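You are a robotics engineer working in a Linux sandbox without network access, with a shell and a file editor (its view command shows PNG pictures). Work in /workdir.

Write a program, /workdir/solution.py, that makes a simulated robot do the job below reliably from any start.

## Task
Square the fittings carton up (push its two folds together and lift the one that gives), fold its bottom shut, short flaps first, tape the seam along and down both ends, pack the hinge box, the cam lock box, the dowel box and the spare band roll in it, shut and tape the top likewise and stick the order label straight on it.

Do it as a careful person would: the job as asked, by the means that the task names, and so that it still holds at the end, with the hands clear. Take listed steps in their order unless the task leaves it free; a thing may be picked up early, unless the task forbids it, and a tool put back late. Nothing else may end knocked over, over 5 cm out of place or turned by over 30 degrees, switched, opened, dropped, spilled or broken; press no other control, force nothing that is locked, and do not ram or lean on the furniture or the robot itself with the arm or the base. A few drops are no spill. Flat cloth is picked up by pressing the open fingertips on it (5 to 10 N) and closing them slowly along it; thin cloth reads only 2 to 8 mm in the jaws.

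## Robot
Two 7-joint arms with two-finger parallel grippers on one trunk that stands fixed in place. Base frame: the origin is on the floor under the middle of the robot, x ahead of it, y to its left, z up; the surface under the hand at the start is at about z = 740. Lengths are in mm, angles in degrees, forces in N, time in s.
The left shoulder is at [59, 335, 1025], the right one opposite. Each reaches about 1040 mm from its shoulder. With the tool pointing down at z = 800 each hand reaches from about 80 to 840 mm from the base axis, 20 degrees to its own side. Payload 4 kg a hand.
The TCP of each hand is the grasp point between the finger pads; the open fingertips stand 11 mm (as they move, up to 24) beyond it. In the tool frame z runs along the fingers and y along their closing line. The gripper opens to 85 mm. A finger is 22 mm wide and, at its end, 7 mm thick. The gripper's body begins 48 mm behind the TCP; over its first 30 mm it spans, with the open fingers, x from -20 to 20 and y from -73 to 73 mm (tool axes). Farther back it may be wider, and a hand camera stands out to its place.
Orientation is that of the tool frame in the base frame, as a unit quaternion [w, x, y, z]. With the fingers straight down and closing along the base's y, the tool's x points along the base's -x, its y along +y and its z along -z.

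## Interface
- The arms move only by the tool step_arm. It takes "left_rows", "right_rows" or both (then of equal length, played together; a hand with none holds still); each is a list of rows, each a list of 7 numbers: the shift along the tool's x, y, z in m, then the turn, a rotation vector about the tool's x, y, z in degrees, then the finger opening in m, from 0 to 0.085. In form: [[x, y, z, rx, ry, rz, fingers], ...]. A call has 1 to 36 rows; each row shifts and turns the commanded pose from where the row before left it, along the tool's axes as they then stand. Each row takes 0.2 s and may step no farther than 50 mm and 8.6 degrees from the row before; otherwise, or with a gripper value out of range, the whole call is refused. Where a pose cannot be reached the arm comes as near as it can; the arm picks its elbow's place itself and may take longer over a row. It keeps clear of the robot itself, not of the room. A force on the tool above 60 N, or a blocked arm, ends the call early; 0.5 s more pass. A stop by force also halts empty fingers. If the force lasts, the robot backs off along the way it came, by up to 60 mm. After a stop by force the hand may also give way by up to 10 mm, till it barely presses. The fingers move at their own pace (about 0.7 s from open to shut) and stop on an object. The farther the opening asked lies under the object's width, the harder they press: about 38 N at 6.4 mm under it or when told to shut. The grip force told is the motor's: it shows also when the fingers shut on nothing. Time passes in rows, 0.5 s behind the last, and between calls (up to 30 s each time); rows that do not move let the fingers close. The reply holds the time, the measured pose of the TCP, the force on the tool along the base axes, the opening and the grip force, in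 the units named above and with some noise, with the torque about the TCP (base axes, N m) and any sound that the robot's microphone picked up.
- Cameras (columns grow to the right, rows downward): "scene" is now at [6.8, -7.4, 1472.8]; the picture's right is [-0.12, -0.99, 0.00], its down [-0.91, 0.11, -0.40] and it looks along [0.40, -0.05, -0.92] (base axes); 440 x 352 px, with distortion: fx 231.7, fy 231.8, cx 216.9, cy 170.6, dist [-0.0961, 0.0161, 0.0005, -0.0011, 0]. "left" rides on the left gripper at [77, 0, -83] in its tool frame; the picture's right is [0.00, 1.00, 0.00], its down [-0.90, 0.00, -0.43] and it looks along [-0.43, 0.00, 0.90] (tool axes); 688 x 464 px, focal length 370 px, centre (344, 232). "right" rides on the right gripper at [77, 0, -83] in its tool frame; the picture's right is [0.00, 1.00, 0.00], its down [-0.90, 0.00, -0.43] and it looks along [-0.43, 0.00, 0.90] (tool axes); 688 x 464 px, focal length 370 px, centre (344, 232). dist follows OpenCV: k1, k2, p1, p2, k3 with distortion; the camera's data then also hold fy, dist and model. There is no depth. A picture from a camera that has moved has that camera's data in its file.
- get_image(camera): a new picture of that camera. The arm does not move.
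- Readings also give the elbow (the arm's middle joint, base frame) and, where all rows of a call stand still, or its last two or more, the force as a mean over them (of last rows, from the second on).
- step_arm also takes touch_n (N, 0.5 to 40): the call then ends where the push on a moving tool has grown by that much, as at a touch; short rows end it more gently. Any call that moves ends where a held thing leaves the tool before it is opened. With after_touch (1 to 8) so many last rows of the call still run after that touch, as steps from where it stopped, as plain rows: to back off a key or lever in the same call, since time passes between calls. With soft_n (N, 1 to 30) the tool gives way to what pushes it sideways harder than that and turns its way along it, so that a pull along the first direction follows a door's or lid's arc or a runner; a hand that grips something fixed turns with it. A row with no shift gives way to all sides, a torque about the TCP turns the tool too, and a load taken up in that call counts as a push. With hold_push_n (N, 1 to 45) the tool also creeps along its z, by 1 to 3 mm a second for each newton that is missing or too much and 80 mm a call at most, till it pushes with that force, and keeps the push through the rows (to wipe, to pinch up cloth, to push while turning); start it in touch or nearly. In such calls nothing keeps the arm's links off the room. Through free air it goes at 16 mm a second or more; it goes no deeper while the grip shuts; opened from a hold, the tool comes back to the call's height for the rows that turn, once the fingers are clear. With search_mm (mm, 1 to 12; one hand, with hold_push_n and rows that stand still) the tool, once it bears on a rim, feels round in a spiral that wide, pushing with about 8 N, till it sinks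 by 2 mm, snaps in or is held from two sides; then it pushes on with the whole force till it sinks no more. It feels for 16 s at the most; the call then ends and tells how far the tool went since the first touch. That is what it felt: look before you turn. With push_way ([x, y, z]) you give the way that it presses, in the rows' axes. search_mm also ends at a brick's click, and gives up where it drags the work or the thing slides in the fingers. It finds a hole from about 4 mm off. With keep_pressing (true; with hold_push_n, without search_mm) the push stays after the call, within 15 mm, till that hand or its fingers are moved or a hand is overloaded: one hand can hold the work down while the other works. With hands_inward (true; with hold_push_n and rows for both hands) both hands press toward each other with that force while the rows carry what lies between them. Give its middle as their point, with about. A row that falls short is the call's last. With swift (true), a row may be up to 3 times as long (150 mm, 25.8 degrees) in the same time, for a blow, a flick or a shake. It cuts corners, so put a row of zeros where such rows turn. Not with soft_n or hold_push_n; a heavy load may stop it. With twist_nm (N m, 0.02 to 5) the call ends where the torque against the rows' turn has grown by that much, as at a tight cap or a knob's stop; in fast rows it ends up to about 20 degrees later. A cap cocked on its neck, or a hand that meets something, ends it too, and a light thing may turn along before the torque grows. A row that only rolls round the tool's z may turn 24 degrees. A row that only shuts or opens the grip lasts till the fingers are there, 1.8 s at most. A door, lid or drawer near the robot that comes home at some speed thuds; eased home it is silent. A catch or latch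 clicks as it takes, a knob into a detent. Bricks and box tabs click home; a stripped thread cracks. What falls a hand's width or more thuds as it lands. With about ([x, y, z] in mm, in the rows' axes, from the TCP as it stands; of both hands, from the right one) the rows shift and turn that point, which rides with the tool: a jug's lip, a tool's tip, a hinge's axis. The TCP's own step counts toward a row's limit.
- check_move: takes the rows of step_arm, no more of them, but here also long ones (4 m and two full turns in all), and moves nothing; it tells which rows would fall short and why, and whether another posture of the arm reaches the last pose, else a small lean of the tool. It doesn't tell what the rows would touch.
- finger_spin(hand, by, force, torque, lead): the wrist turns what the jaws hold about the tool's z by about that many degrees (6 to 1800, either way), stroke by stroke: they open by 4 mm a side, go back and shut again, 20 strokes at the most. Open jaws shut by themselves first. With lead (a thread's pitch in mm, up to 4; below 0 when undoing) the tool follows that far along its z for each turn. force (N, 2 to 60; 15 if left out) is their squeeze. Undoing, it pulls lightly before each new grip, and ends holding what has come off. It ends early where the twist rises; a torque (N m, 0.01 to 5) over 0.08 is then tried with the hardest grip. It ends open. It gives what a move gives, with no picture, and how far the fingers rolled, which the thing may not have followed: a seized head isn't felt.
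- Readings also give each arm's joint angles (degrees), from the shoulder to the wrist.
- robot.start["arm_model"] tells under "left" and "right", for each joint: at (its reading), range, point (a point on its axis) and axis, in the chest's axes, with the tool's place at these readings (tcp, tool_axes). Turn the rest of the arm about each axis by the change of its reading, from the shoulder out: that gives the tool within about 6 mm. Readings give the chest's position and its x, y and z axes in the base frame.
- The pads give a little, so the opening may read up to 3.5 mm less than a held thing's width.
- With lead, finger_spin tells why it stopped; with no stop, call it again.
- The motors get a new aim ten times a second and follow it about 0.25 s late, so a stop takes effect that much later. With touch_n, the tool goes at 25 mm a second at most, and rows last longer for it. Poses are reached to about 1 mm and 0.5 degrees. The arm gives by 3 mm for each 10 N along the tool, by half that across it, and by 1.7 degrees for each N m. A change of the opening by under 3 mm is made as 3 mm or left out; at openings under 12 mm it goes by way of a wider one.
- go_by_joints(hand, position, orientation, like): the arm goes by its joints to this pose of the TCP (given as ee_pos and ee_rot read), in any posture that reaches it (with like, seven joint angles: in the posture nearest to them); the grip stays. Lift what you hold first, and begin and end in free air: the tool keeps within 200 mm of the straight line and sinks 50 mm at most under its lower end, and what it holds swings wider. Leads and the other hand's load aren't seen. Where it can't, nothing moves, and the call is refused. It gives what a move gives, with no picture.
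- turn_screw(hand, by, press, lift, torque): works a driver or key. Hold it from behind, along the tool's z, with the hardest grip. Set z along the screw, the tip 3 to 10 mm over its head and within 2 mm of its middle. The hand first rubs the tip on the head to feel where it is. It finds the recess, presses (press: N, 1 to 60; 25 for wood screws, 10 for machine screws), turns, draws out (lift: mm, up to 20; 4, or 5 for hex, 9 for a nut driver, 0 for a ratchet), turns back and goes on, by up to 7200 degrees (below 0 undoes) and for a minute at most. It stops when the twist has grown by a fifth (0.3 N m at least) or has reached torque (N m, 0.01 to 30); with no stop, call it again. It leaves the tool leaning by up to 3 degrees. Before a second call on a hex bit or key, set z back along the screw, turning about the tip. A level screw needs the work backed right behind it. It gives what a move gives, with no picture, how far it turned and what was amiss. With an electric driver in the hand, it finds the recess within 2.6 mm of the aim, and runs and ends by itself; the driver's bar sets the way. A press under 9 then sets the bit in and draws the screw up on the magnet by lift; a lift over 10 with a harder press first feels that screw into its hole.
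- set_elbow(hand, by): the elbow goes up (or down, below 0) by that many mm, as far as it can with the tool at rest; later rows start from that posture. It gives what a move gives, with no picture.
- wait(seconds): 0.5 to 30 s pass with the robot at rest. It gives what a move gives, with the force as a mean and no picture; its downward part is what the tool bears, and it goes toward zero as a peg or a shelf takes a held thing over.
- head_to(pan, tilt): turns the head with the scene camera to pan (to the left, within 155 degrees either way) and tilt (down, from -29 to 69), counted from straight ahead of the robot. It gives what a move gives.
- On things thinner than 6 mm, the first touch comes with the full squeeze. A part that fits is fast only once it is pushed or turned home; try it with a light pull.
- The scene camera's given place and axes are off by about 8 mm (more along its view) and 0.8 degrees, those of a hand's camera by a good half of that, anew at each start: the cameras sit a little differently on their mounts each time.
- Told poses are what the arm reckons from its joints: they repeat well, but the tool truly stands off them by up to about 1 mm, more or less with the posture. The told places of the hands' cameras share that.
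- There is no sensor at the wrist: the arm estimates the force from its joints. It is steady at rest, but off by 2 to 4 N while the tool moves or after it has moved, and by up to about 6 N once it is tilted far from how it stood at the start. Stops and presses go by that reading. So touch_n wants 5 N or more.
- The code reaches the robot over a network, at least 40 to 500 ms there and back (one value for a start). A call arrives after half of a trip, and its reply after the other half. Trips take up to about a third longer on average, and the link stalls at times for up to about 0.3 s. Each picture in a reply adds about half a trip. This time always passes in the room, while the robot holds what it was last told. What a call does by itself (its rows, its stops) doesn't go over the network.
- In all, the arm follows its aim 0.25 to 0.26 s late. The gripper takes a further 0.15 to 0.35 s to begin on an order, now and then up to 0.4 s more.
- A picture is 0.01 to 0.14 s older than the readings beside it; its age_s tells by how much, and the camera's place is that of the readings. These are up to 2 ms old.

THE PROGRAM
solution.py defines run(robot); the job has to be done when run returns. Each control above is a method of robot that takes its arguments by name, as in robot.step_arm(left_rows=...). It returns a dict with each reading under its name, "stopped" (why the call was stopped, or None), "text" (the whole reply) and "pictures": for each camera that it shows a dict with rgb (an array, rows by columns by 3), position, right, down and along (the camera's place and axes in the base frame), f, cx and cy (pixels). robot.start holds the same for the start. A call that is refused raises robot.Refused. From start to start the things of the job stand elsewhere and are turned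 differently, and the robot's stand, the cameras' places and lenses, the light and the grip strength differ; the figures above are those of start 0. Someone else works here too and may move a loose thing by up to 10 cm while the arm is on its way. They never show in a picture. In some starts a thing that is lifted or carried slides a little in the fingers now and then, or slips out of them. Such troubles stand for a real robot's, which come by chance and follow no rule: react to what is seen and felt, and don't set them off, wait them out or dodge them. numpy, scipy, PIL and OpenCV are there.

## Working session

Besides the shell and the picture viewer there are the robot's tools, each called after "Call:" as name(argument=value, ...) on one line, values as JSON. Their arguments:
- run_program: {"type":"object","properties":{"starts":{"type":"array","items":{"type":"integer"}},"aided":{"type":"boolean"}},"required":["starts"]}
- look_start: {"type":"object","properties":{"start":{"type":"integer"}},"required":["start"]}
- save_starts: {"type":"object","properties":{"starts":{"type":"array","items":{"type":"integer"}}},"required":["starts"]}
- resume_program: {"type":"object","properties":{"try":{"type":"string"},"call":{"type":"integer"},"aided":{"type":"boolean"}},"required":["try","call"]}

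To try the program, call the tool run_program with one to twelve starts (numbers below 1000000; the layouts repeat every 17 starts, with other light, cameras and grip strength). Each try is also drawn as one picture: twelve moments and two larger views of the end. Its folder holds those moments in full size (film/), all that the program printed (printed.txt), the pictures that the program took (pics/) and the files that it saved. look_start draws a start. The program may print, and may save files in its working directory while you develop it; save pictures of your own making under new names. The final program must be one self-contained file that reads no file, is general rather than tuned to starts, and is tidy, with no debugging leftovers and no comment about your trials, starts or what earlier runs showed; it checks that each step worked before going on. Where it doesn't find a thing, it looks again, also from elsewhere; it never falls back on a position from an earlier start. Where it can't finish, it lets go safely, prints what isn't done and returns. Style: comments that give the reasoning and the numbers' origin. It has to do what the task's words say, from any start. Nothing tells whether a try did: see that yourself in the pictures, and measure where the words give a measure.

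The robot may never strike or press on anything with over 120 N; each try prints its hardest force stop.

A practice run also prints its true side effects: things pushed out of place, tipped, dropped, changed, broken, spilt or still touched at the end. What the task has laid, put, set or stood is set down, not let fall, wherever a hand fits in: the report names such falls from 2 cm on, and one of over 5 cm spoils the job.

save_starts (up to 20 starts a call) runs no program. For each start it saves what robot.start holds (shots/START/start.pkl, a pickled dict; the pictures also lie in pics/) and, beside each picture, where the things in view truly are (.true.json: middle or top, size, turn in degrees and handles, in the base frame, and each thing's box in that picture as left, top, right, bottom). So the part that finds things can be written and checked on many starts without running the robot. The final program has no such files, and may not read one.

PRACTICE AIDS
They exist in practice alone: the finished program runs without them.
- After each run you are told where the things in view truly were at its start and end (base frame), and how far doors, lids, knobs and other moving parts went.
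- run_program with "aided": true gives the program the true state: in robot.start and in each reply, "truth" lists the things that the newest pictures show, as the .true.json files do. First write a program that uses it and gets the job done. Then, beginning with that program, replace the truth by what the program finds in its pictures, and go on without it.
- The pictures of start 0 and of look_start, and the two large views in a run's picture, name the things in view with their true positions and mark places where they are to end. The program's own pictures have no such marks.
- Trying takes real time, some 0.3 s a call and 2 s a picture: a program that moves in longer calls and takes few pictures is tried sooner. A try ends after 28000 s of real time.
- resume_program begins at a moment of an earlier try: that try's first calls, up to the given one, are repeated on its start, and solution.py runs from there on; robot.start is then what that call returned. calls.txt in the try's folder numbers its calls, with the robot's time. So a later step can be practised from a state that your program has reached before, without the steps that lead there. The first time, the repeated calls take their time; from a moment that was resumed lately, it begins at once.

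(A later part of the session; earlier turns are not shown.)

```bash
cd /workdir; cat src/eyes.py
```

```text
# ---------------------------------------------------------------- seeing

def block(u, w, z):
    """The corners of a box, from its three spans."""
    return np.array([(a, b, c) for a in u for b in w for c in z], float)


def drum(u, w, radius, z):
    return np.array([(u + radius * cos(a), w + radius * sin(a), c) for c in z for a in range(0, 360, 15)])


# With the table balanced to grey, a colour is told by a = (R - G) / sum and b = (G - B) / sum, which shade
# leaves alone. Each has a test on a, b and the brightness over the table's, and a mix of R, G and B that falls
# off at its edge.
COLOURS = {
    'brown': (lambda a, b, v: (a > .03) & (b > .045) & (a < 1.7 * b), (1, 0, -1)),
    'orange': (lambda a, b, v: (a + b > .22) & (a > .1), (1, 0, -1)),
    'blue': (lambda a, b, v: (a + b < -.13) & (b < -.05), (-1, 0, 1)),
    'green': (lambda a, b, v: (a < -.06) & (b > .01), (-1, 1, 0)),
    'yellow': (lambda a, b, v: (b > .12) & (a < .5 * b) & (a > -.02), (0, 1, -1)),
    'white': (lambda a, b, v: (v > 1.16) & (a + b < .04), (1, 0, 0)),
}


class Model:
    """A thing's looks in one stance: convex solids of one colour about a middle at some height. They may hang on
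    further values with a likely spread. It looks the same again after turning by period."""

    def __init__(self, colour, solids, height=TABLE, period=180, values=(), spread=()):
        self.colour, self.height, self.period = colour, height, period
        self.values, self.spread = vec(*values), vec(*spread)
        self.solids = solids if callable(solids) else lambda: solids

    def at(self, place, values=None):
        return [place.put(s) for s in self.solids(*(self.values if values is None else values))]


class View:
    """A picture and its camera; error is how that camera is shifted (mm) and turned (degrees) on its mount."""

    def __init__(self, name, picture, error):
        self.name, self.error = name, error
        self.rgb = np.asarray(picture['rgb'], np.float32)
        self.position = vec(*picture['position'])
        self.axes = np.array([picture[k] for k in ('right', 'down', 'along')], float)
        self.focal = vec(picture['f'], picture.get('fy', picture['f']))
        self.centre, self.lens = vec(picture['cx'], picture['cy']), picture.get('dist')
        self.hidden = np.zeros(self.rgb.shape[:2], np.uint8)
        self.masks = {}

    def local(self, points):
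        return ((points - self.position) @ self.axes.T - self.error[:3]) @ matrix(np.radians(self.error[3:]))

    def project(self, points):
        local = self.local(points)
        p = np.clip(local[..., :2] / np.maximum(local[..., 2:], 5), -20, 20)
        if self.lens is not None:
            k1, k2, p1, p2, k3 = self.lens
            r = np.minimum((p * p).sum(-1, keepdims=True), 2.5)
            p = p * (1 + r * (k1 + r * (k2 + r * k3)) + 2 * p @ [[p2], [p1]]) + r * (p2, p1)
        return self.centre + self.focal * p

    def read(self, image, pixels, outside=0):
        """The image's values at these pixels."""
        flat = pixels.reshape(-1, 2).astype(np.float32)
        flat = np.pad(flat, ((0, 256 - len(flat) % 256), (0, 0))).reshape(-1, 256, 2)
        values = cv2.remap(image, flat, None, cv2.INTER_LINEAR, borderValue=(outside,) * 3)
        return values.reshape(-1, *image.shape[2:])[:pixels.size // 2].reshape(pixels.shape[:-1] + image.shape[2:])

    def draw(self, solids, grow=0):
        mask = np.zeros_like(self.hidden)
        for solid in solids:
            if self.local(solid)[:, 2].min() > 5:
                cv2.fillConvexPoly(mask, cv2.convexHull(np.int32(self.project(solid) * 8)), 1, shift=3)
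        return cv2.dilate(mask, np.ones((2 * grow + 1,) * 2, np.uint8))

    def mask(self, colour):
        if colour not in self.masks:
            r, g, b = np.moveaxis(cv2.GaussianBlur(self.rgb, (0, 0), .7), 2, 0)
            total = r + g + b + .05
            self.masks[colour] = np.float32(COLOURS[colour][0]((r - g) / total, (g - b) / total, total / 3))
        return self.masks[colour]

    def edges(self, solids, colour, reach, hidden):
        """Looks for the solids' outline, up to reach mm off where they would show.

        Returns for each find its two corners and share between them, the pixel and the normal;
        and how many places were looked at."""
        ends, shares, normals, first = [], [], [], 0
        for solid in solids:
            pixels = self.project(solid)
            hull = cv2.convexHull(np.float32(pixels), returnPoints=False)[:, 0]
            for i, j in zip(hull, np.roll(hull, -1)):
                side = pixels[j] - pixels[i]
                n = min(int(norm(side) / 5 + .6), 150)
                ends += [(first + i, first + j)] * n
                shares += [(k + .5) / n for k in range(n)]
                normals += [vec(side[1], -side[0]) / max(norm(side), 1)] * n
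            first += len(solid)
        ends, shares, normals = np.reshape(ends, (-1, 2)).astype(int), vec(*shares)[:, None], np.reshape(normals, (-1, 2))
        corners = np.vstack(solids)
        points = corners[ends[:, 0]] * (1 - shares) + corners[ends[:, 1]] * shares
        pixels = self.project(points)
        depth = np.maximum(self.local(points)[:, 2], 40)
        span = np.maximum(reach * self.focal[0] / depth, 1.5)[:, None]
        keep = (self.read(self.draw(solids), pixels + 2 * normals) == 0) & (self.read(hidden, pixels, 1) == 0)
        ends, shares, normals, pixels, span = (a[keep] for a in (ends, shares, normals, pixels, span))
        steps = np.arange(-1 * math.ceil(span.max(initial=2)) - 3, span.max(initial=2) + 3.1, .5)
        lines = pixels[:, None] + steps[:, None] * normals[:, None]
        level = self.read(self.rgb @ np.float32(COLOURS[colour][1]), lines)
        inside, covered = self.read(self.mask(colour), lines), self.read(hidden, lines, 1)
        # Four samples are two pixels: about the cameras' blur.
        fall = sum(np.roll(level, k, 1) - np.roll(level, -k, 1) for k in (1, 2, 3, 4)) / 4
        likely = np.maximum(np.roll(inside, 3, 1), np.roll(inside, 6, 1)) > .4
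        likely &= (np.roll(covered, -4, 1) == 0) & (abs(steps) <= span) & (fall > .06)
        likely &= (fall >= np.roll(fall, 1, 1)) & (fall >= np.roll(fall, -1, 1))
        best = np.argmax(likely * fall * (1 - .4 * abs(steps) / span), 1)
        rows = np.flatnonzero(likely[np.arange(len(best)), best])
        before, peak, after = (fall[rows, best[rows] + k] for k in (-1, 0, 1))
        off = steps[best[rows]] + .25 * (after - before) / (2 * peak - before - after + 1e-6)
        return (ends[rows], shares[rows], pixels[rows] + off[:, None] * normals[rows], normals[rows]), len(best)


def search(model, views, hidden, spots):
    """The few places among spots that have the model's colour within its outline and not around it."""
    solids = model.solids(*model.values)
    chance = np.random.default_rng(0)
    inner = np.array([chance.dirichlet([.3] * 4) @ s[chance.choice(len(s), 4, False)] for s in (solids * 48)[:48]])
    hull = cv2.convexHull(np.float32(np.vstack(solids)[:, :2]))[:, 0]
    rim = np.linspace(hull, np.roll(hull, 1, 0), 9)[:8].swapaxes(0, 1).reshape(-1, 2)
    rim = rim[np.linspace(0, len(rim), 33)[:32].astype(int)]
    outer = np.c_[rim + 18 * (rim - hull.mean(0)) / np.linalg.norm(rim - hull.mean(0), axis=1, keepdims=True),
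                  np.full(32, inner[:, 2].mean())]
    points, weights = np.vstack([inner, outer]), np.r_[np.ones(48), -np.ones(32)]
    kernel = np.ones((7, 7), np.uint8)
    maps = [(cv2.morphologyEx(v.mask(model.colour), cv2.MORPH_CLOSE, kernel) * 2 - 1) * (1 - h) for v, h in zip(views, hidden)]
    spots = np.c_[spots, np.full(len(spots), model.height)]
    spots = spots[sum(v.read(cv2.dilate(m, kernel, iterations=3), v.project(spots)) > 0 for v, m in zip(views, maps)) > 0]
    found = []
    for yaw in -np.arange(0, model.period, 10 if len(spots) else 360):
        placed = spots[:, None] + points @ turned(Z, yaw).T
        scores = sum(v.read(m, v.project(placed)) @ weights for v, m in zip(views, maps))
        found += [(scores[k], Place(*spots[k], yaw)) for k in np.argsort(-scores)[:6]]
    places = []
    for _, place in sorted(found, key=lambda f: -f[0]):
        if all(norm(place.middle - p.middle) > 25 or abs(wrap(place.yaw - p.yaw, model.period)) > 25 for p in places):
            places.append(place)
    return places[:4]


def fit(model, place, views, hidden, errors=(), reaches=(14, 8, 4, 3), loose=(100, 100, 40), first=None):
    """Draws the model onto its edges in the views; errors are those of cameras, to be found along with it.

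    Returns the place, the model's values, and which share of the outline was found, of how many looks."""
    n = 3 + len(model.values)
    x = np.concatenate([place.middle[:2], [place.yaw], model.values, *errors])
    # The cameras are told to be some 5 mm and 0.5 degrees off.
    prior = np.concatenate([x[:n], np.zeros(6 * len(errors))])
    x[3:n] = model.values if first is None else first
    spread = np.concatenate([loose, model.spread, *[[5, 5, 5, .5, .5, .5]] * len(errors)])

    def solids(x):
        for k, error in enumerate(errors):
            error[:] = x[n + 6 * k:][:6]
        return model.at(Place(x[0], x[1], place.middle[2], x[2]), x[3:n])

    def misses(x, finds):
        corners = np.vstack(solids(x))
        return np.concatenate([((v.project(corners[ends[:, 0]] * (1 - share) + corners[ends[:, 1]] * share) - pixel)
                                * normal).sum(1) for v, ((ends, share, pixel, normal), _) in zip(views, finds)])

    for reach in reaches:
        finds = [v.edges(solids(x), model.colour, reach, h) for v, h in zip(views, hidden)]
        for scale in (reach / 3, reach / 5):
            weight = 1 / np.sqrt(1 + (misses(x, finds) / scale) ** 2) / 2
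            x = least_squares(lambda x: np.r_[misses(x, finds) * weight, (x - prior) / spread], x,
                              x_scale=spread, method='lm', max_nfev=3 * len(x) + 3).x
    looks = sum(count for _, count in finds)
    share = (abs(misses(x, finds)) < 1.5).sum() / max(looks, 1)
    return Place(x[0], x[1], place.middle[2], x[2]), x[3:n], share, looks


def hand_parts(opening):
    """The hand as boxes in the tool's axes, a little oversize: body, camera, wrist, fingers and knuckles."""
    half = opening / 2
    parts = [block((-54, 40), (-60, 60), (-135, -50)), block((40, 97), (-47, 47), (-167, -84)),
             block((-44, 44), (-44, 44), (-350, -135))]
    for s in (-1, 1):
        parts += [block((-13, 13), (s * half, s * (half + 11)), (-28, tip_length(opening) + 1)),
                  block((-15, 15), (s * (half + 2), s * (42 + .75 * half)), (-52, -26))]
    return np.array(parts)


def hand_gap(pose, points):
    """How far the hand at this pose stays off the points."""
    parts, local = hand_parts(pose[2]), ((points - pose[0]) @ pose[1])[:, None]
    out = np.maximum(parts.min(1) - local, local - parts.max(1))
    return float((np.linalg.norm(np.maximum(out, 0), axis=2) + np.minimum(out.max(2), 0)).min(initial=100))


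def robot_solids(body):
    """Rough shapes of both arms, for what they hide."""
    solids = []
    for h in HANDS:
        p, R = body.pose(h)
        solids += [p + part @ R.T for part in hand_parts(body.opening(h))]
        joints = [*body.arm[h].forward(body.joints(h))[2][[1, 3, 5]], p - 130 * R[:, 2]]
        ball = block((-42, 42), (-42, 42), (-42, 42))
        solids += [a + f * (b - a) + ball for a, b in zip(joints, joints[1:]) for f in np.linspace(0, 1, 9)]
    return solids


# ---------------------------------------------------------------- the things

# Measured on the carton: 220 x 150 x 96 inside, of 3 mm board, with flaps of 75.
HALF_LENGTH, HALF_WIDTH, HALF_HEIGHT = 113.0, 78.0, 49.5      # outside, shut
SHORT_HINGE, LONG_HINGE = 44.5, 48.0      # from the middle of the walls
FLAP = 75.0
FOLD = 186.5        # from the middle of the flat carton
ON_SIDE, ON_FLAPS, ON_BOTTOM = TABLE + 78.5, TABLE + 124, TABLE + 49.5    # height of the walls' middle
FLOOR = TABLE + 6.5     # inside, on the short bottom flaps

CARTON, GUN, LABEL = 'carton', 'tape gun', 'order label'
GOODS = {'hinge box': ('blue', (110, 55, 35)), 'cam lock box': ('green', (80, 50, 30)),
         'dowel box': ('yellow', (70, 45, 32)), 'spare band roll': ('brown', (55, 55, 22))}


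def sheet(u, w, z):
    """A rectangle whose two ends along u lie at the two heights."""
    return np.array([(a, b, c) for a, c in zip(u, z) for b in w], float)


def good_models(colour, size):
    """As it lies, and for a box also tipped onto its side."""
    length, width, height = size
    if length == width:
        return [Model(colour, [drum(0, 0, length / 2, (0, height))], period=10)]
    return [Model(colour, [block((-length / 2, length / 2), (-w / 2, w / 2), (0, h))])
            for w, h in ((width, height), (height, width))]


def carton_model(height, short=0, long=0, other_end_open=True):
    """The squared carton. Its values are how far the corners are off square, and the angles of the short and
    long flaps on top; on its side, that is the end toward the robot."""
    def solids(shear, *angles):
        parts = [block((-HALF_LENGTH, HALF_LENGTH), (-HALF_WIDTH, HALF_WIDTH), (-LONG_HINGE, LONG_HINGE))]
        for end, four in ((1, angles), (-1, [0] * 4 * other_end_open)):
            for out, aside, angle in zip((X, -X, Y, -Y), (Y, Y, X, X), four):
                half, across, hinge = (HALF_LENGTH, HALF_WIDTH, SHORT_HINGE) if out[0] else (HALF_WIDTH, HALF_LENGTH, LONG_HINGE)
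                root, way = half * out + end * hinge * Z, end * cos(angle) * Z - sin(angle) * out
                parts.append(np.array([root + r * way + s * (across - 5) * aside for r in (0, FLAP + 1) for s in (-1, 1)]))
        axes = np.array([X, sin(shear) * X + cos(shear) * Y, Z])
        if height == ON_SIDE:
            axes = axes @ np.array([X, Z, -Y])
        return [part @ axes for part in parts]

    spread = [1 if a == 90 else 8 if a else 3 for a in (short, short, long, long)]
    period = 360 if height == ON_SIDE and not other_end_open else 180
    return Model('brown', solids, height, period, (0, short, short, long, long), (3 if other_end_open else .5, *spread))


# The upper layer of the flat carton: the back wall, and the left wall that rises to it.
FLAT = Model('brown', [sheet((-35, FOLD), (-48, 48), (12.5, 12.5)), sheet((-32, FOLD - 4), (-124.5, 124.5), (12.5, 12.5)),
                       sheet((-FOLD, -35), (-44, 44), (7, 12)), sheet((4 - FOLD, -38), (-122, 122), (7, 12))])
# The flaps are open, then the short ones creased, then the long ones, then all taped; creases spring back by 40 %.
FLAP_ANGLES = ((0, 0), (78, 0), (75, 53), (90, 90))
# The carton's forms in the order of the job.
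FORMS = [FLAT, carton_model(ON_SIDE), *[carton_model(ON_FLAPS, *angles) for angles in FLAP_ANGLES],
         carton_model(ON_SIDE, other_end_open=False), *[carton_model(ON_BOTTOM, *angles, False) for angles in FLAP_ANGLES]]

# The gun lies on its side plate, with u toward its nose and its origin where it is gripped: roll and handle.
GUN_MODEL = Model('orange', [drum(80.5, 27, 54, (7, 55)), block((-108.5, 21), (-10.5, 10.5), (16, 43))], period=360)
GUN_GRIP = 37       # height of the TCP on the handle, with the fingertips 3 mm under it
# The label juts out toward -u from its liner, which helps to find it.
LABEL_MODEL = Model('white', [sheet((-45, 45), (-30, 30), (0, 0))], TABLE + 75)
LINER_MODEL = Model('white', [sheet((-45, 45), (-30, 30), (0, 0)), sheet((4, 95), (-50, 50), (0, 0))], TABLE + 75, 360)
# Parts of other colours that are in the way all the same: the gun's nose and the dispenser's body.
EXTRAS = {GUN: [block((110, 196), (-45, 5), (3, 55))], LABEL: [block((6, 98), (-53, 53), (-75, 0))]}

SCENE = 'scene'
USED_DEPTH = 540    # of the table; what lies farther back is out of reach
SEEN, SURE = .5, .72    # shares of a thing's outline


def eye_pose(eye, target, side):
    """The pose that has the hand's camera at eye, looking at target from that side of the hand."""
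    along = unit(target - eye)
    up = unit(side - along * (side @ along))
    R = frame(.9 * along + .43 * up, .9 * up - .43 * along)
    return eye - R @ vec(77, 0, -83), R, 85


class Eyes:
    """Knows where and in which stance the things were last seen."""

    def __init__(self, body):
        self.body = body
        self.error = {camera: np.zeros(6) for camera in (SCENE, *HANDS)}
        # Until the table is seen: the part of it that lies under the hands.
        self.front, self.right, self.left, self.leaflet = 430, -400, 400, [(720, -400), (720, 400)]
        self.tint = {}
        self.stances = {CARTON: [FLAT], GUN: [GUN_MODEL], LABEL: [LINER_MODEL], **{n: good_models(*GOODS[n]) for n in GOODS}}
        self.model = {name: models[0] for name, models in self.stances.items()}
        self.place, self.values = {}, {}

    def note(self, name, place, model=None, values=None):
        self.model[name] = model or self.model[name]
        if name == CARTON:
            self.stances[name] = [self.model[name]]
        self.place[name], self.values[name] = place.but(z=self.model[name].height), values

    def solids(self, name):
        place = self.place[name]
        return self.model[name].at(place, self.values[name]) + [place.put(s) for s in EXTRAS.get(name, [])]

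    def points(self, *names):
        """Points on the edges and faces of those of these things that stand on the table."""
        lines = [np.linspace(s[i], s[j], 2 + int(norm(s[i] - s[j]) / 12))
                 for name in names if name in self.place for s in self.solids(name)
                 for i in range(len(s)) for j in (range(i) if len(s) <= 8 else [i - 1])]
        return np.vstack([vec(0, 0, -1e4), *lines])

    def others(self, *names):
        return self.points(*[name for name in self.place if name not in names])

    def to_leaflet(self, points):
        x, y = points[..., 0], points[..., 1]
        (x0, y0), (x1, y1) = self.leaflet
        beside = np.maximum(0, np.maximum(y0 - y, y - y1))
        ahead = np.interp(y, (y0, y1), (x0, x1)) - x
        return np.where(beside > 0, np.hypot(beside, np.maximum(ahead, 0)), ahead)

    def room(self, points):
        """How far these points lie from the table's edges and in front of the leaflet, whichever is less."""
        x, y = points[..., 0], points[..., 1]
        return np.min([x - self.front, self.front + USED_DEPTH - x, y - self.right, self.left - y, self.to_leaflet(points)], 0)

    def leaflet_solid(self):
        """It leans back from its foot."""
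        return np.array([(x + back, y, TABLE + up) for x, y in self.leaflet for back, up in ((0, 0), (95, 265), (130, 0))])

    def spots(self, step, margin=0):
        """A grid over the table."""
        grid = np.mgrid[self.front:self.front + USED_DEPTH:step, self.right:self.left:step].reshape(2, -1).T
        return grid[self.room(grid) > margin]

    def view(self, camera, picture=None):
        """A picture in which the table is a grey of 1 and the robot is masked."""
        view = View(camera, picture or self.body.call('get_image', camera=camera)['pictures'][camera], self.error[camera])
        view.hidden = view.draw(robot_solids(self.body), 3 if camera == SCENE else 10)
        spots = self.spots(15, 20)
        pixels = view.project(np.c_[spots, np.full(len(spots), TABLE)])
        colours = view.read(view.rgb, pixels)[view.read(view.hidden, pixels, 1) == 0] + 1
        tints = colours / colours.mean(1, keepdims=True)
        known = self.tint.get(camera)
        # The light is warm, so the bare table is at most a tenth redder than it is blue.
        grey = abs(tints - (vec(1.06, 1, .94) if known is None else known)).max(1) < (.11 if known is None else .05)
        grey &= colours.mean(1) > 50
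        if grey.sum() > 30:
            self.tint.setdefault(camera, np.median(tints[grey], 0))
        level = np.median(colours[grey].mean(1)) if grey.sum() > 30 else 130
        view.rgb = view.rgb / np.float32(level * self.tint.get(camera, 1))
        return view

    def find_table(self, view):
        """The table's edges and the foot of the leaflet, where its grey ends in a picture from the head."""
        xs, ys = np.arange(150, 1200, 4), np.arange(-900, 900, 4)
        pixels = view.project(np.stack([*np.meshgrid(xs, ys, indexing='ij'), np.full((len(xs), len(ys)), TABLE)], -1))
        rgb, shown = view.read(view.rgb, pixels), view.read(view.hidden, pixels, 1) == 0

        def largest(mask):
            mask = cv2.morphologyEx(np.uint8(mask & shown), cv2.MORPH_OPEN, np.ones((3, 3), np.uint8))
            count, labels, sizes, _ = cv2.connectedComponentsWithStats(mask, connectivity=4)
            expect(count > 1 and sizes[1:, 4].max() > 1500, 'the table is not in sight')
            return labels == 1 + np.argmax(sizes[1:, 4])

        grey = (np.ptp(rgb, axis=2) < .1) & (abs(rgb.mean(2) - 1.05) < .25)
        card = (view.read(view.mask('brown'), pixels) > .5) & (rgb.mean(2) > .65)
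        table = grey & largest(cv2.dilate(np.uint8(card), np.ones((5, 5), np.uint8)) | grey)
        rows, columns = np.flatnonzero(table.sum(1) > 100), np.flatnonzero(table.sum(0) > 25)
        self.front, self.right, self.left = xs[rows[0]], ys[columns[0]], ys[columns[-1]]
        middle = abs(ys - (self.left + self.right) / 2) < 330
        white = largest((rgb.mean(2) > 1.3) & middle & (xs > self.front + 250)[:, None])
        # The leaflet's foot is the near side of what is white; it is 420 wide.
        first = np.argmax(white, 0)
        foot = np.flatnonzero(white.any(0) & (first < np.percentile(first[white.any(0)], 30) + 25))
        slope = np.median((first[foot[20:]] - first[foot[:-20]]) / (foot[20:] - foot[:-20]))
        x, y = np.median(xs[first[foot]] - slope * ys[foot]), np.median(ys[foot])
        self.leaflet = [(x + slope * end, end) for end in (y - 215, y + 215)]
        self.body.arm[RIGHT].wall = self.right - 145    # the room's wall runs that far from the table

    def covers(self, name, view):
        """What hides the thing in this view, or could be taken for it."""
        solids = [self.leaflet_solid()] if name != CARTON else []
        for other, place in self.place.items():
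            alike = {self.model[name].colour, self.model[other].colour} <= {'brown', 'orange'}
            nearer = other == CARTON and name in self.place and (
                norm((place.middle - view.position)[:2]) < norm((self.place[name].middle - view.position)[:2]))
            if other != name and (alike or nearer):
                solids += self.solids(other)
        return view.hidden | view.draw(solids, 1 if view.name == SCENE else 3)

    def match(self, name, model, views, hidden, place):
        """Fits a model from place on: the share of its outline that shows, its place and its values."""
        reaches = (28, 14, 8, 4, 3) if name == CARTON else (14, 8, 4, 3)
        place, values, share, looks = fit(model, place.but(z=model.height), views, hidden, reaches=reaches)
        if model is LINER_MODEL:
            place, _, share, looks = fit(LABEL_MODEL, place, views, hidden, reaches=(4, 3))
        if (abs(values - model.values) > 3 * model.spread + 2).any():
            share /= 2
        return share * min(1, looks / (12 if [v.name for v in views] == [SCENE] else 30)), place, model, values

    def see(self, name, views):
        """Notes where the thing is, if the views show it: where it was or, failing that, anywhere in any stance."""
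        hidden, last = [self.covers(name, v) for v in views], self.place.get(name)
        fits = [self.match(name, self.model[name], views, hidden, last)] if last else []
        if not fits or fits[0][0] < SURE or name == CARTON and len(self.stances[name]) > 1:
            spots = self.spots(12 if name == CARTON else 7)
            for model in self.stances[name]:
                places = search(model, views, hidden, spots) + ([last] if last and model is not self.model[name] else [])
                fits += [self.match(name, model, views, hidden, place) for place in places]
        share, place, model, values = max(fits, default=(0, None, None, None),
                                          key=lambda f: f[0] + .1 * bool(last and f[1].near(last, 15, 10)))
        if share > SEEN:
            if last and model.period == 180 and abs(wrap(place.yaw - last.yaw)) > 90:
                place, values = place.facing(last.yaw), None
            self.note(name, place, model, values)
        return share > SEEN

    def look(self, name, *cameras):
        return self.see(name, [self.view(camera) for camera in cameras])

    def slide(self, hand, colour, solids, cameras):
        """How a thing has slid between the pads, where solids tell in the tool's axes how it should lie:
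        along x and z, and turned about y. None if it does not show."""
        p, R = self.body.pose(hand)

        def slid(dx, dz, turn):
            return [p + (s @ turned(Y, turn).T + (dx, 0, dz)) @ R.T for s in solids]

        views = [self.view(camera) for camera in cameras]
        model, hidden = Model(colour, slid, 0, values=(0, 0, 0), spread=(6, 4, 6)), [v.hidden for v in views]
        fits = [fit(model, Place(0, 0, 0, 0), views, hidden, (), (14, 8, 4, 3, 2), (1e-3,) * 3, first)
                for first in ((0, 0, 0), (0, 0, 12), (0, 0, -12))]
        _, values, share, looks = max(fits, key=lambda f: f[2])
        return values if share > SEEN and looks > 20 else None

    def calibrate(self, views):
        """Finds how the cameras sit on their mounts: that must make the flat carton fit all views at once."""
        hidden = [v.hidden for v in views]
        place, _, share, _ = fit(FLAT, self.place[CARTON], views, hidden, list(self.error.values()), (35, 25, 14, 8, 4, 3, 3))
        if share > SURE:
            self.note(CARTON, place)
        else:
            for error in self.error.values():
                error[:] = 0
        return share > SURE
```

```bash
cd /workdir; sed -n 1,330p src/skills.py
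```

```text
# ---------------------------------------------------------------- looking about

def park(body, eyes, *hands):
    """Up and out to the hand's own side, with the camera to the front."""
    middle = (eyes.left + eyes.right) / 4
    body.fly(**{h: (vec(500, middle + SIDE[h] * 360, 1080), frame(leaning(X, 20), X)) for h in hands})


def views_from(body, eyes, **poses):
    body.fly(**{h: body.arm[h].within_reach(pose) for h, pose in poses.items()})
    return [eyes.view(h) for h in poses]


def find(body, eyes, *names):
    """Looks down on the table from one vantage after another. Returns the things that none of them shows."""
    for ahead, aside in ((230, 370), (200, 170), (370, 280), (90, 280)):
        if names:
            eye = {h: vec(eyes.front + ahead, (eyes.left + eyes.right) / 2 + SIDE[h] * aside, TABLE + 450)
                   for h in HANDS if h not in body.carrying}
            views = views_from(body, eyes, **{h: eye_pose(e, e - Z - SIDE[h] * .15 * Y, X) for h, e in eye.items()})
            views.append(eyes.view(SCENE))
            names = [name for name in names if not eyes.see(name, views)]
    return names


def approach(body, eyes, name, hover, *cameras):
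    """Flies to the poses that hover gives for the thing's place and looks again, as someone may have moved it."""
    for _ in range(3):
        before = eyes.place[name]
        body.fly(**hover(before))
        expect(eyes.look(name, *cameras), f'the {name} is not as expected')
        if eyes.place[name].near(before, 20, 10):
            return eyes.place[name]
    raise Trouble(f'the {name} does not stay in its place')


def survey(body, eyes):
    """Finds the table and the flat carton, and with the carton the errors of the cameras."""
    body.call('head_to', pan=0, tilt=52)
    body.shift(left=50 * Z, right=50 * Z)
    park(body, eyes, *HANDS)
    scene = eyes.view(SCENE)
    eyes.find_table(scene)
    expect(eyes.see(CARTON, [scene]) or not find(body, eyes, CARTON), 'the carton is not in sight')
    middle = eyes.place[CARTON].middle
    # Two views a hand, rolled a quarter turn apart, tell a camera's shift from its turn.
    views = views_from(body, eyes, **{h: eye_pose(middle + (-30, 130 * s, 440), middle + (-30, 100 * s, 0), X)
                                      for h, s in SIDE.items()})
    views += views_from(body, eyes, **{h: eye_pose(middle + (-100, 260 * s, 380), middle + (0, 60 * s, 0), s * Y)
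                                       for h, s in SIDE.items()})
    expect(eyes.calibrate([scene, *views]), 'the views of the carton do not agree')
    eyes.find_table(scene)


# ---------------------------------------------------------------- squaring the carton up

ALONG = -30     # where the fingers meet the folds: toward the robot, but wholly on the walls
SLIDE = 70      # the carton slides this far to the right as it rises, away from the goods


def drag_poses(flat, gap):
    """Shut fingertips on top of the flat carton; its left side lies a little lower."""
    return {h: by_tip(flat.at(-115 * s, ALONG + 10, gap + 11 - 1.5 * s), frame(leaning(flat.w, 15), flat.w))
            for h, s in SIDE.items()}


def drag(body, eyes, goal):
    """Shifts the flat carton, and turns it once it is clear of its neighbours."""
    flat = approach(body, eyes, CARTON, lambda p: {h: [body.arm[h].within_reach(drag_poses(p, 200)[h]), drag_poses(p, 0)[h]]
                                                   for h in HANDS}, *HANDS, SCENE)
    body.move(**drag_poses(flat, 60))
    body.feel(**drag_poses(flat, 12))
    body.move(mm=5, rest=2, **drag_poses(flat, -7))
    way = [drag_poses(goal.but(yaw=yaw), -7) for yaw in np.linspace(flat.yaw, goal.yaw, 5)]
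    body.move(mm=10, deg=4, **{h: [poses[h] for poses in way] for h in HANDS})
    body.move(mm=20, **drag_poses(goal, 40))
    body.shift(left=100 * Z, right=100 * Z)
    eyes.note(CARTON, goal)


def fold_poses(flat):
    """Shut fingertips at the two folds. Flat finger faces would lock both layers in dead centre,
    so they lean, and a corner meets the lower layer on the left and the upper one on the right."""
    return (by_tip(flat.at(-203, ALONG, 2), frame(leaning(flat.u, 10), flat.w)),
            by_tip(flat.at(202, ALONG, 8), frame(leaning(-flat.u, 10), flat.w)))


def squared(flat):
    """Where the carton lies once it is square: its lower wall has not moved but for the slide."""
    return Place(*flat.at(SLIDE - 76)[:2], ON_SIDE, flat.yaw)


def square_up(body, eyes):
    """Squeezes the folds, lifts the right one on its arc, and creases the corners by going past square."""
    def hover(flat):
        left, right = fold_poses(flat)
        return {LEFT: [body.arm[LEFT].within_reach(shifted(left, 200 * Z)), left],
                RIGHT: [body.arm[RIGHT].within_reach(shifted(right, 200 * Z)), right, shifted(right, 140 * Z - 150 * flat.u)]}

    flat = approach(body, eyes, CARTON, hover, *HANDS, SCENE)
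    u, (left, right) = flat.u, fold_poses(flat)
    expect(min(hand_gap(pose, eyes.others(CARTON)) for pose in (left, right)) > -2, 'there is no room at the folds')
    body.move(left=shifted(left, 65 * Z), right=shifted(right, 65 * Z))
    body.feel(left=shifted(left, 4 * Z), right=shifted(right, 4 * Z))
    body.move(left=left, right=right)
    body.shift(left=28 * u, right=-28 * u, mm=3, rest=2)
    tips = {h: body.pose(h)[0] + body.aim[h][1][:, 2] * tip_length(0) for h in HANDS}
    expect(abs((tips[RIGHT] - tips[LEFT]) @ u - 381) < 9, 'the fingers did not meet the folds')
    hub = tips[RIGHT] - 150 * (cos(2) * u + sin(2) * Z)

    def poses(angle):
        press = np.interp(angle, [10, 30, 50, 80], [16, 4, 2, 1])       # the squeeze fades as the fold gives
        short = np.interp(angle, [45, 80, 120, 140], [0, 5, 5, 1])      # the finger rolls onto the corner
        lean = np.interp(angle, [20, 85], [10, 33])                     # clear of the rising left wall
        slide = np.interp(angle, [30, 85], [0, SLIDE]) * u
        roll = 7 * ((cos(10) - cos(lean)) * u + (sin(lean) - sin(10)) * Z)
        diagonal = unit((220 + 150 * cos(angle)) * u + 150 * sin(angle) * Z)
        arc = (150 - short) * (cos(angle) * u + sin(angle) * Z)
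        tip = hub + slide + arc - press * diagonal
        tilt = next((t for t in range(0, 31) if body.arm[RIGHT].room(by_tip(tip, turned(u, t) @ right[1])) > 25), 30)
        return (by_tip(tips[LEFT] + slide + press * u + roll, frame(leaning(u, lean), flat.w)),
                by_tip(tip + 10 * sin(tilt) * Z, turned(u, tilt) @ right[1]))

    way = [poses(a) for a in (10, 20, 30, 45, 60, 75, 85)]
    body.move(left=[p[0] for p in way], right=[p[1] for p in way], mm=8)
    body.shift(left=-25 * u + 30 * Z)
    body.shift(left=-90 * u + 200 * Z)
    body.move(right=[poses(a)[1] for a in range(93, 143, 7)], mm=8)
    body.wait(CREASE_TIME - 2)
    body.move(right=[poses(a)[1] for a in (133, 125, 116, 108, 99, 91)], mm=8, rest=2)
    body.shift(right=15 * Z + 3 * u, mm=5)
    body.shift(right=60 * Z + 90 * u)


# ---------------------------------------------------------------- carrying the carton

SPREAD = 60     # of the fingertips that hold the carton: both stay on its 96 mm wall


def wall_pose(hand, place, half, tilt, inner):
    """Fingertips on the wall that lies half from the middle, along u for the right hand and against it for the left.

    The hand leans out to clear wall and flaps, more so with its camera on the inner side, and is swung about u by tilt."""
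    out, (lean, side) = -SIDE[hand] * place.u, (48, -1) if inner else (33, 1)
    down = turned(place.u, tilt) @ -Z
    R = frame(cos(lean) * down - sin(lean) * out, side * out)
    return by_tip(place.middle + half * out + 10 * side * R[:, 0], R, SPREAD)


class Carry:
    """A way for the carton between both hands, by its ends or its long walls.

    A flip lifts it and turns its near side up; otherwise it slides on the table."""

    def __init__(self, body, start, end, by_ends, flip):
        self.arm, self.half = body.arm, HALF_LENGTH if by_ends else HALF_WIDTH
        change = wrap(end.yaw - start.yaw, 180)
        self.start = start = start.but(yaw=start.yaw + (0 if by_ends else 90)).facing(-90)     # u to the right hand
        self.end = end = end.but(yaw=start.yaw + change)
        turn = 90 if flip else 0
        way = [(start.toward(end, f), turn * f) for f in np.linspace(0, 1, 5)]
        if flip:    # the farthest corner is 146 from the middle
            way = [(start, 0)] + [(p.but(z=TABLE + 165), t) for p, t in way] + [(end.but(z=end.middle[2] - 1), turn)]
        higher = 18 if end.middle[2] < ON_SIDE else 0       # on its bottom it is so low that the hands would meet things
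        self.way = [(Place(*p.middle + turned(p.u, turn - t) @ Z * higher, p.yaw), t) for p, t in way]
        self.inner, self.tilt, self.margin = {}, {}, 60
        for h, arm in body.arm.items():
            # The wrist's roll ends where the camera points at the shoulder.
            self.inner[h] = any(unit((arm.shoulder - p.middle)[:2]) @ p.u[:2] * -SIDE[h] > cos(30) for p, _ in way)
            rooms = {tilt: arm.room(*[wall_pose(h, p, self.half, tilt - t, self.inner[h]) for p, t in self.way[:2] + self.way[-2:]])
                     for tilt in (range(30, 76, 5) if flip else range(-30, 31, 10))}
            self.tilt[h] = max(rooms, key=lambda tilt: min(rooms[tilt], 60) - abs(tilt - turn * .6) / 3)
            self.margin = min(self.margin, rooms[self.tilt[h]])

    def poses(self, gap, part=slice(None)):
        return {h: [wall_pose(h, p, self.half + gap, self.tilt[h] - t, self.inner[h]) for p, t in self.way[part]] for h in HANDS}

    def above(self, place):
        place = place.but(z=max(place.middle[2] + 175, TABLE + 245))
        return {h: self.arm[h].within_reach(wall_pose(h, place, self.half + 50, 15, self.inner[h])) for h in HANDS}


def carry(body, eyes, end, by_ends=True, flip=False):
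    """Squeezes the carton between both hands and brings it to end."""
    def hover(place):
        plan = Carry(body, place, end, by_ends, flip)
        return {h: [pose] + plan.poses(0)[h] for h, pose in plan.above(plan.start).items()}

    def squeeze(place):
        """Each hand aims 7 mm into the wall, which takes some 10 N."""
        return (body.lag(RIGHT) - body.lag(LEFT)) @ place.u

    plan = Carry(body, approach(body, eyes, CARTON, hover, *HANDS, SCENE), end, by_ends, flip)
    first, last = slice(1), slice(-1, None)
    body.feel(**plan.poses(22, first))
    body.move(mm=5, rest=2, **plan.poses(-7, first))
    expect(7 < squeeze(plan.start) < 22, 'the carton is not between the hands')
    body.move(mm=15, deg=5, rest=2, **plan.poses(-7, slice(1, None)))
    held = squeeze(plan.end)
    body.move(mm=8, **plan.poses(22, last))
    body.move(**plan.above(plan.end))
    expect(held > 5, 'the carton slipped out of the hands')


def swing(body, eyes, goal):
    """Slides and yaws the standing carton: by its ends while they point more to the sides, else by its long walls."""
    while not eyes.place[CARTON].near(goal, 25, 7):
        start = eyes.place[CARTON].facing(0)
        end = goal.but(z=start.middle[2]).facing(start.yaw)
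        for change in (-133, -47, 47, 133):
            if min(start.yaw, end.yaw) + 8 < change < max(start.yaw, end.yaw) - 8:
                end = start.toward(end, (change - start.yaw) / (end.yaw - start.yaw))
        carry(body, eyes, end, abs(wrap((start.yaw + end.yaw) / 2, 180)) > 47)
        eyes.note(CARTON, end)


# ---------------------------------------------------------------- folding the flaps

CREASE_TIME = 10        # a crease held this long springs back by 40 %; longer gains nothing


def flap_pose(hinge, inward, angle, R, radius, gap=0):
    """Fingertips on the outer face of a flap that is folded inward by angle."""
    along, face = cos(angle) * Z + sin(angle) * inward, sin(angle) * Z - cos(angle) * inward
    corner = 10.5 * abs(R[:, 0] @ face) + 6.5 * abs(R[:, 1] @ face)
    return by_tip(hinge + radius * along + (2.5 + corner + gap) * face, R)


def fold_short_flaps(body, eyes):
    """Folds both at once, as one alone would push the carton away. Creased to 130 degrees,
    just short of the goods, they come to rest near 78."""
    def pose(box, hand, angle, gap=0):
        inward = SIDE[hand] * box.facing(-90).u
        hinge = box.at(z=SHORT_HINGE) - (HALF_LENGTH - 1.5) * inward
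        return flap_pose(hinge, inward, angle, frame(leaning(inward, 15), -inward), 55, gap)

    def hover(box):
        return {h: [body.arm[h].within_reach(shifted(pose(box, h, 0, 35), 100 * Z)), pose(box, h, 130)] for h in HANDS}

    box = approach(body, eyes, CARTON, hover, *HANDS, SCENE).facing(-90)
    body.feel(**{h: pose(box, h, 0, 18) for h in HANDS})
    body.move(mm=8, **{h: [pose(box, h, a) for a in (0, 15, 30, 45, 60, 75, 90, 105, 118, 130)] for h in HANDS})
    body.wait(CREASE_TIME)
    body.move(mm=8, **{h: [pose(box, h, a) for a in (115, 100, 85, 68)] for h in HANDS})
    body.shift(**{h: 90 * Z - SIDE[h] * 70 * box.u for h in HANDS})


def fold_long_flaps(body, eyes):
    """A long flap jams on the short ones unless these lie flat, so the left hand holds them down
    for the right flap, which then holds them for the left one."""
    def hinge(box, hand):
        return box.at(-70, SIDE[hand] * (HALF_WIDTH - 1.5), LONG_HINGE)

    def on_edge(box, angle, gap=0):
        """Pressing on the flap's edge pins the light carton, where a push on its face would slide it."""
        w, press = box.w, np.interp(angle, [10, 35], [4.5, 1.5]) - gap
        point = (FLAP - press) * (cos(angle) * Z + sin(angle) * w) + 1.5 * (sin(angle) * Z - cos(angle) * w)
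        return by_tip(hinge(box, RIGHT) + point, frame(leaning(w, np.interp(angle, [15, 45], [20, 40])), -w))

    def on_face(box, hand, angle, lean, radius, gap=0):
        inward = -SIDE[hand] * box.w
        return flap_pose(hinge(box, hand), inward, angle, frame(leaning(inward, lean), -box.w), radius, gap)

    def holding(box, height=0):
        return by_tip(box.at(0, 30, LONG_HINGE - 6 + height), frame(leaning(-box.w, 10), -box.w), 85)

    def hover(box):
        box = box.facing(0)
        return {RIGHT: [shifted(on_edge(box, 0, 70), -80 * box.w), on_edge(box, 0), on_edge(box, 60)],
                LEFT: [body.arm[LEFT].within_reach(shifted(holding(box, 135), 40 * box.w)), holding(box)]}

    box = approach(body, eyes, CARTON, hover, *HANDS, SCENE).facing(0)
    body.move(left=holding(box, 100))
    body.feel(left=holding(box, 35))
    body.move(left=holding(box), mm=8)
    body.move(right=on_edge(box, 0, 20))
    body.move(right=[on_edge(box, a) for a in (0, 5, 10, 15, 20, 27, 35, 45)]
              + [on_face(box, RIGHT, a, 50, r) for a, r in ((60, 60), (75, 52), (90, 45), (101, 45))], mm=5, rest=2)
    expect(norm(body.lag(RIGHT)) < 13, 'the right long flap jams')
    body.move(left=holding(box, 105))
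    body.move(left=[shifted(on_face(box, LEFT, 0, 30, 50, 25), 60 * Z), on_face(box, LEFT, 0, 30, 50, 15)])
    body.move(left=[on_face(box, LEFT, a, 30, 50) for a in (0, 15, 30, 45, 60, 75, 90, 99)], mm=8, rest=2)
    expect(norm(body.lag(LEFT)) < 13, 'the left long flap jams')
    body.wait(CREASE_TIME)
    body.shift(mm=10, **{h: 70 * Z + SIDE[h] * 40 * box.w for h in HANDS})
    body.shift(**{h: 50 * Z + SIDE[h] * 70 * box.w for h in HANDS})


# ---------------------------------------------------------------- taping

ROLLER = vec(183, 32, 8)    # in the tool's axes, with the gun gripped just behind its roll
START, END = -38, -42       # of the roller under the top: well down the ends, and short of the other seam's tape
LEAN = 53                   # keeps the blade off the near corner; it cuts at 39


def gun_pose(box, u, height, lean):
    """The pose that has the roller u along the seam and height over the top, with the gun nose down
    and its handle leaning toward the near end."""
    R = frame(box.w, leaning(box.u, lean))
    return box.at(u, 0, HALF_HEIGHT + height) - R @ ROLLER, R


def beside_pose(box):
    """The left fingertips on the left flap, leaning away from the gun's path."""
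    return by_tip(box.at(0, 53, HALF_HEIGHT - 2), frame(leaning(-box.w, 45), -box.w), 60)


def handle_pose(gun, height=0):
    return gun.at(z=GUN_GRIP + height), frame(-Z, gun.u)


def hold_shut(body, eyes):
    """The left fingertips, one on each long flap, hold the near end down."""
    def pose(box, height=0):
        box = box.facing(0)
        return by_tip(box.at(-75, 0, HALF_HEIGHT - 9 + height), frame(leaning(box.u, 12), -box.u), 56)

    def hover(box):
        eye = box.at(z=330) - 260 * box.facing(0).w
        return {LEFT: [body.arm[LEFT].within_reach(pose(box, 130)), pose(box)],
                RIGHT: body.arm[RIGHT].within_reach(eye_pose(eye, box.middle, -box.facing(0).w))}

    box = approach(body, eyes, CARTON, hover, *HANDS, SCENE)
    body.move(left=pose(box, 70))
    body.move(left=pose(box), mm=8, rest=2)
    expect(4 < body.lag(LEFT)[2] < 14, 'the long flaps do not lie shut')
    return box.facing(0)
```

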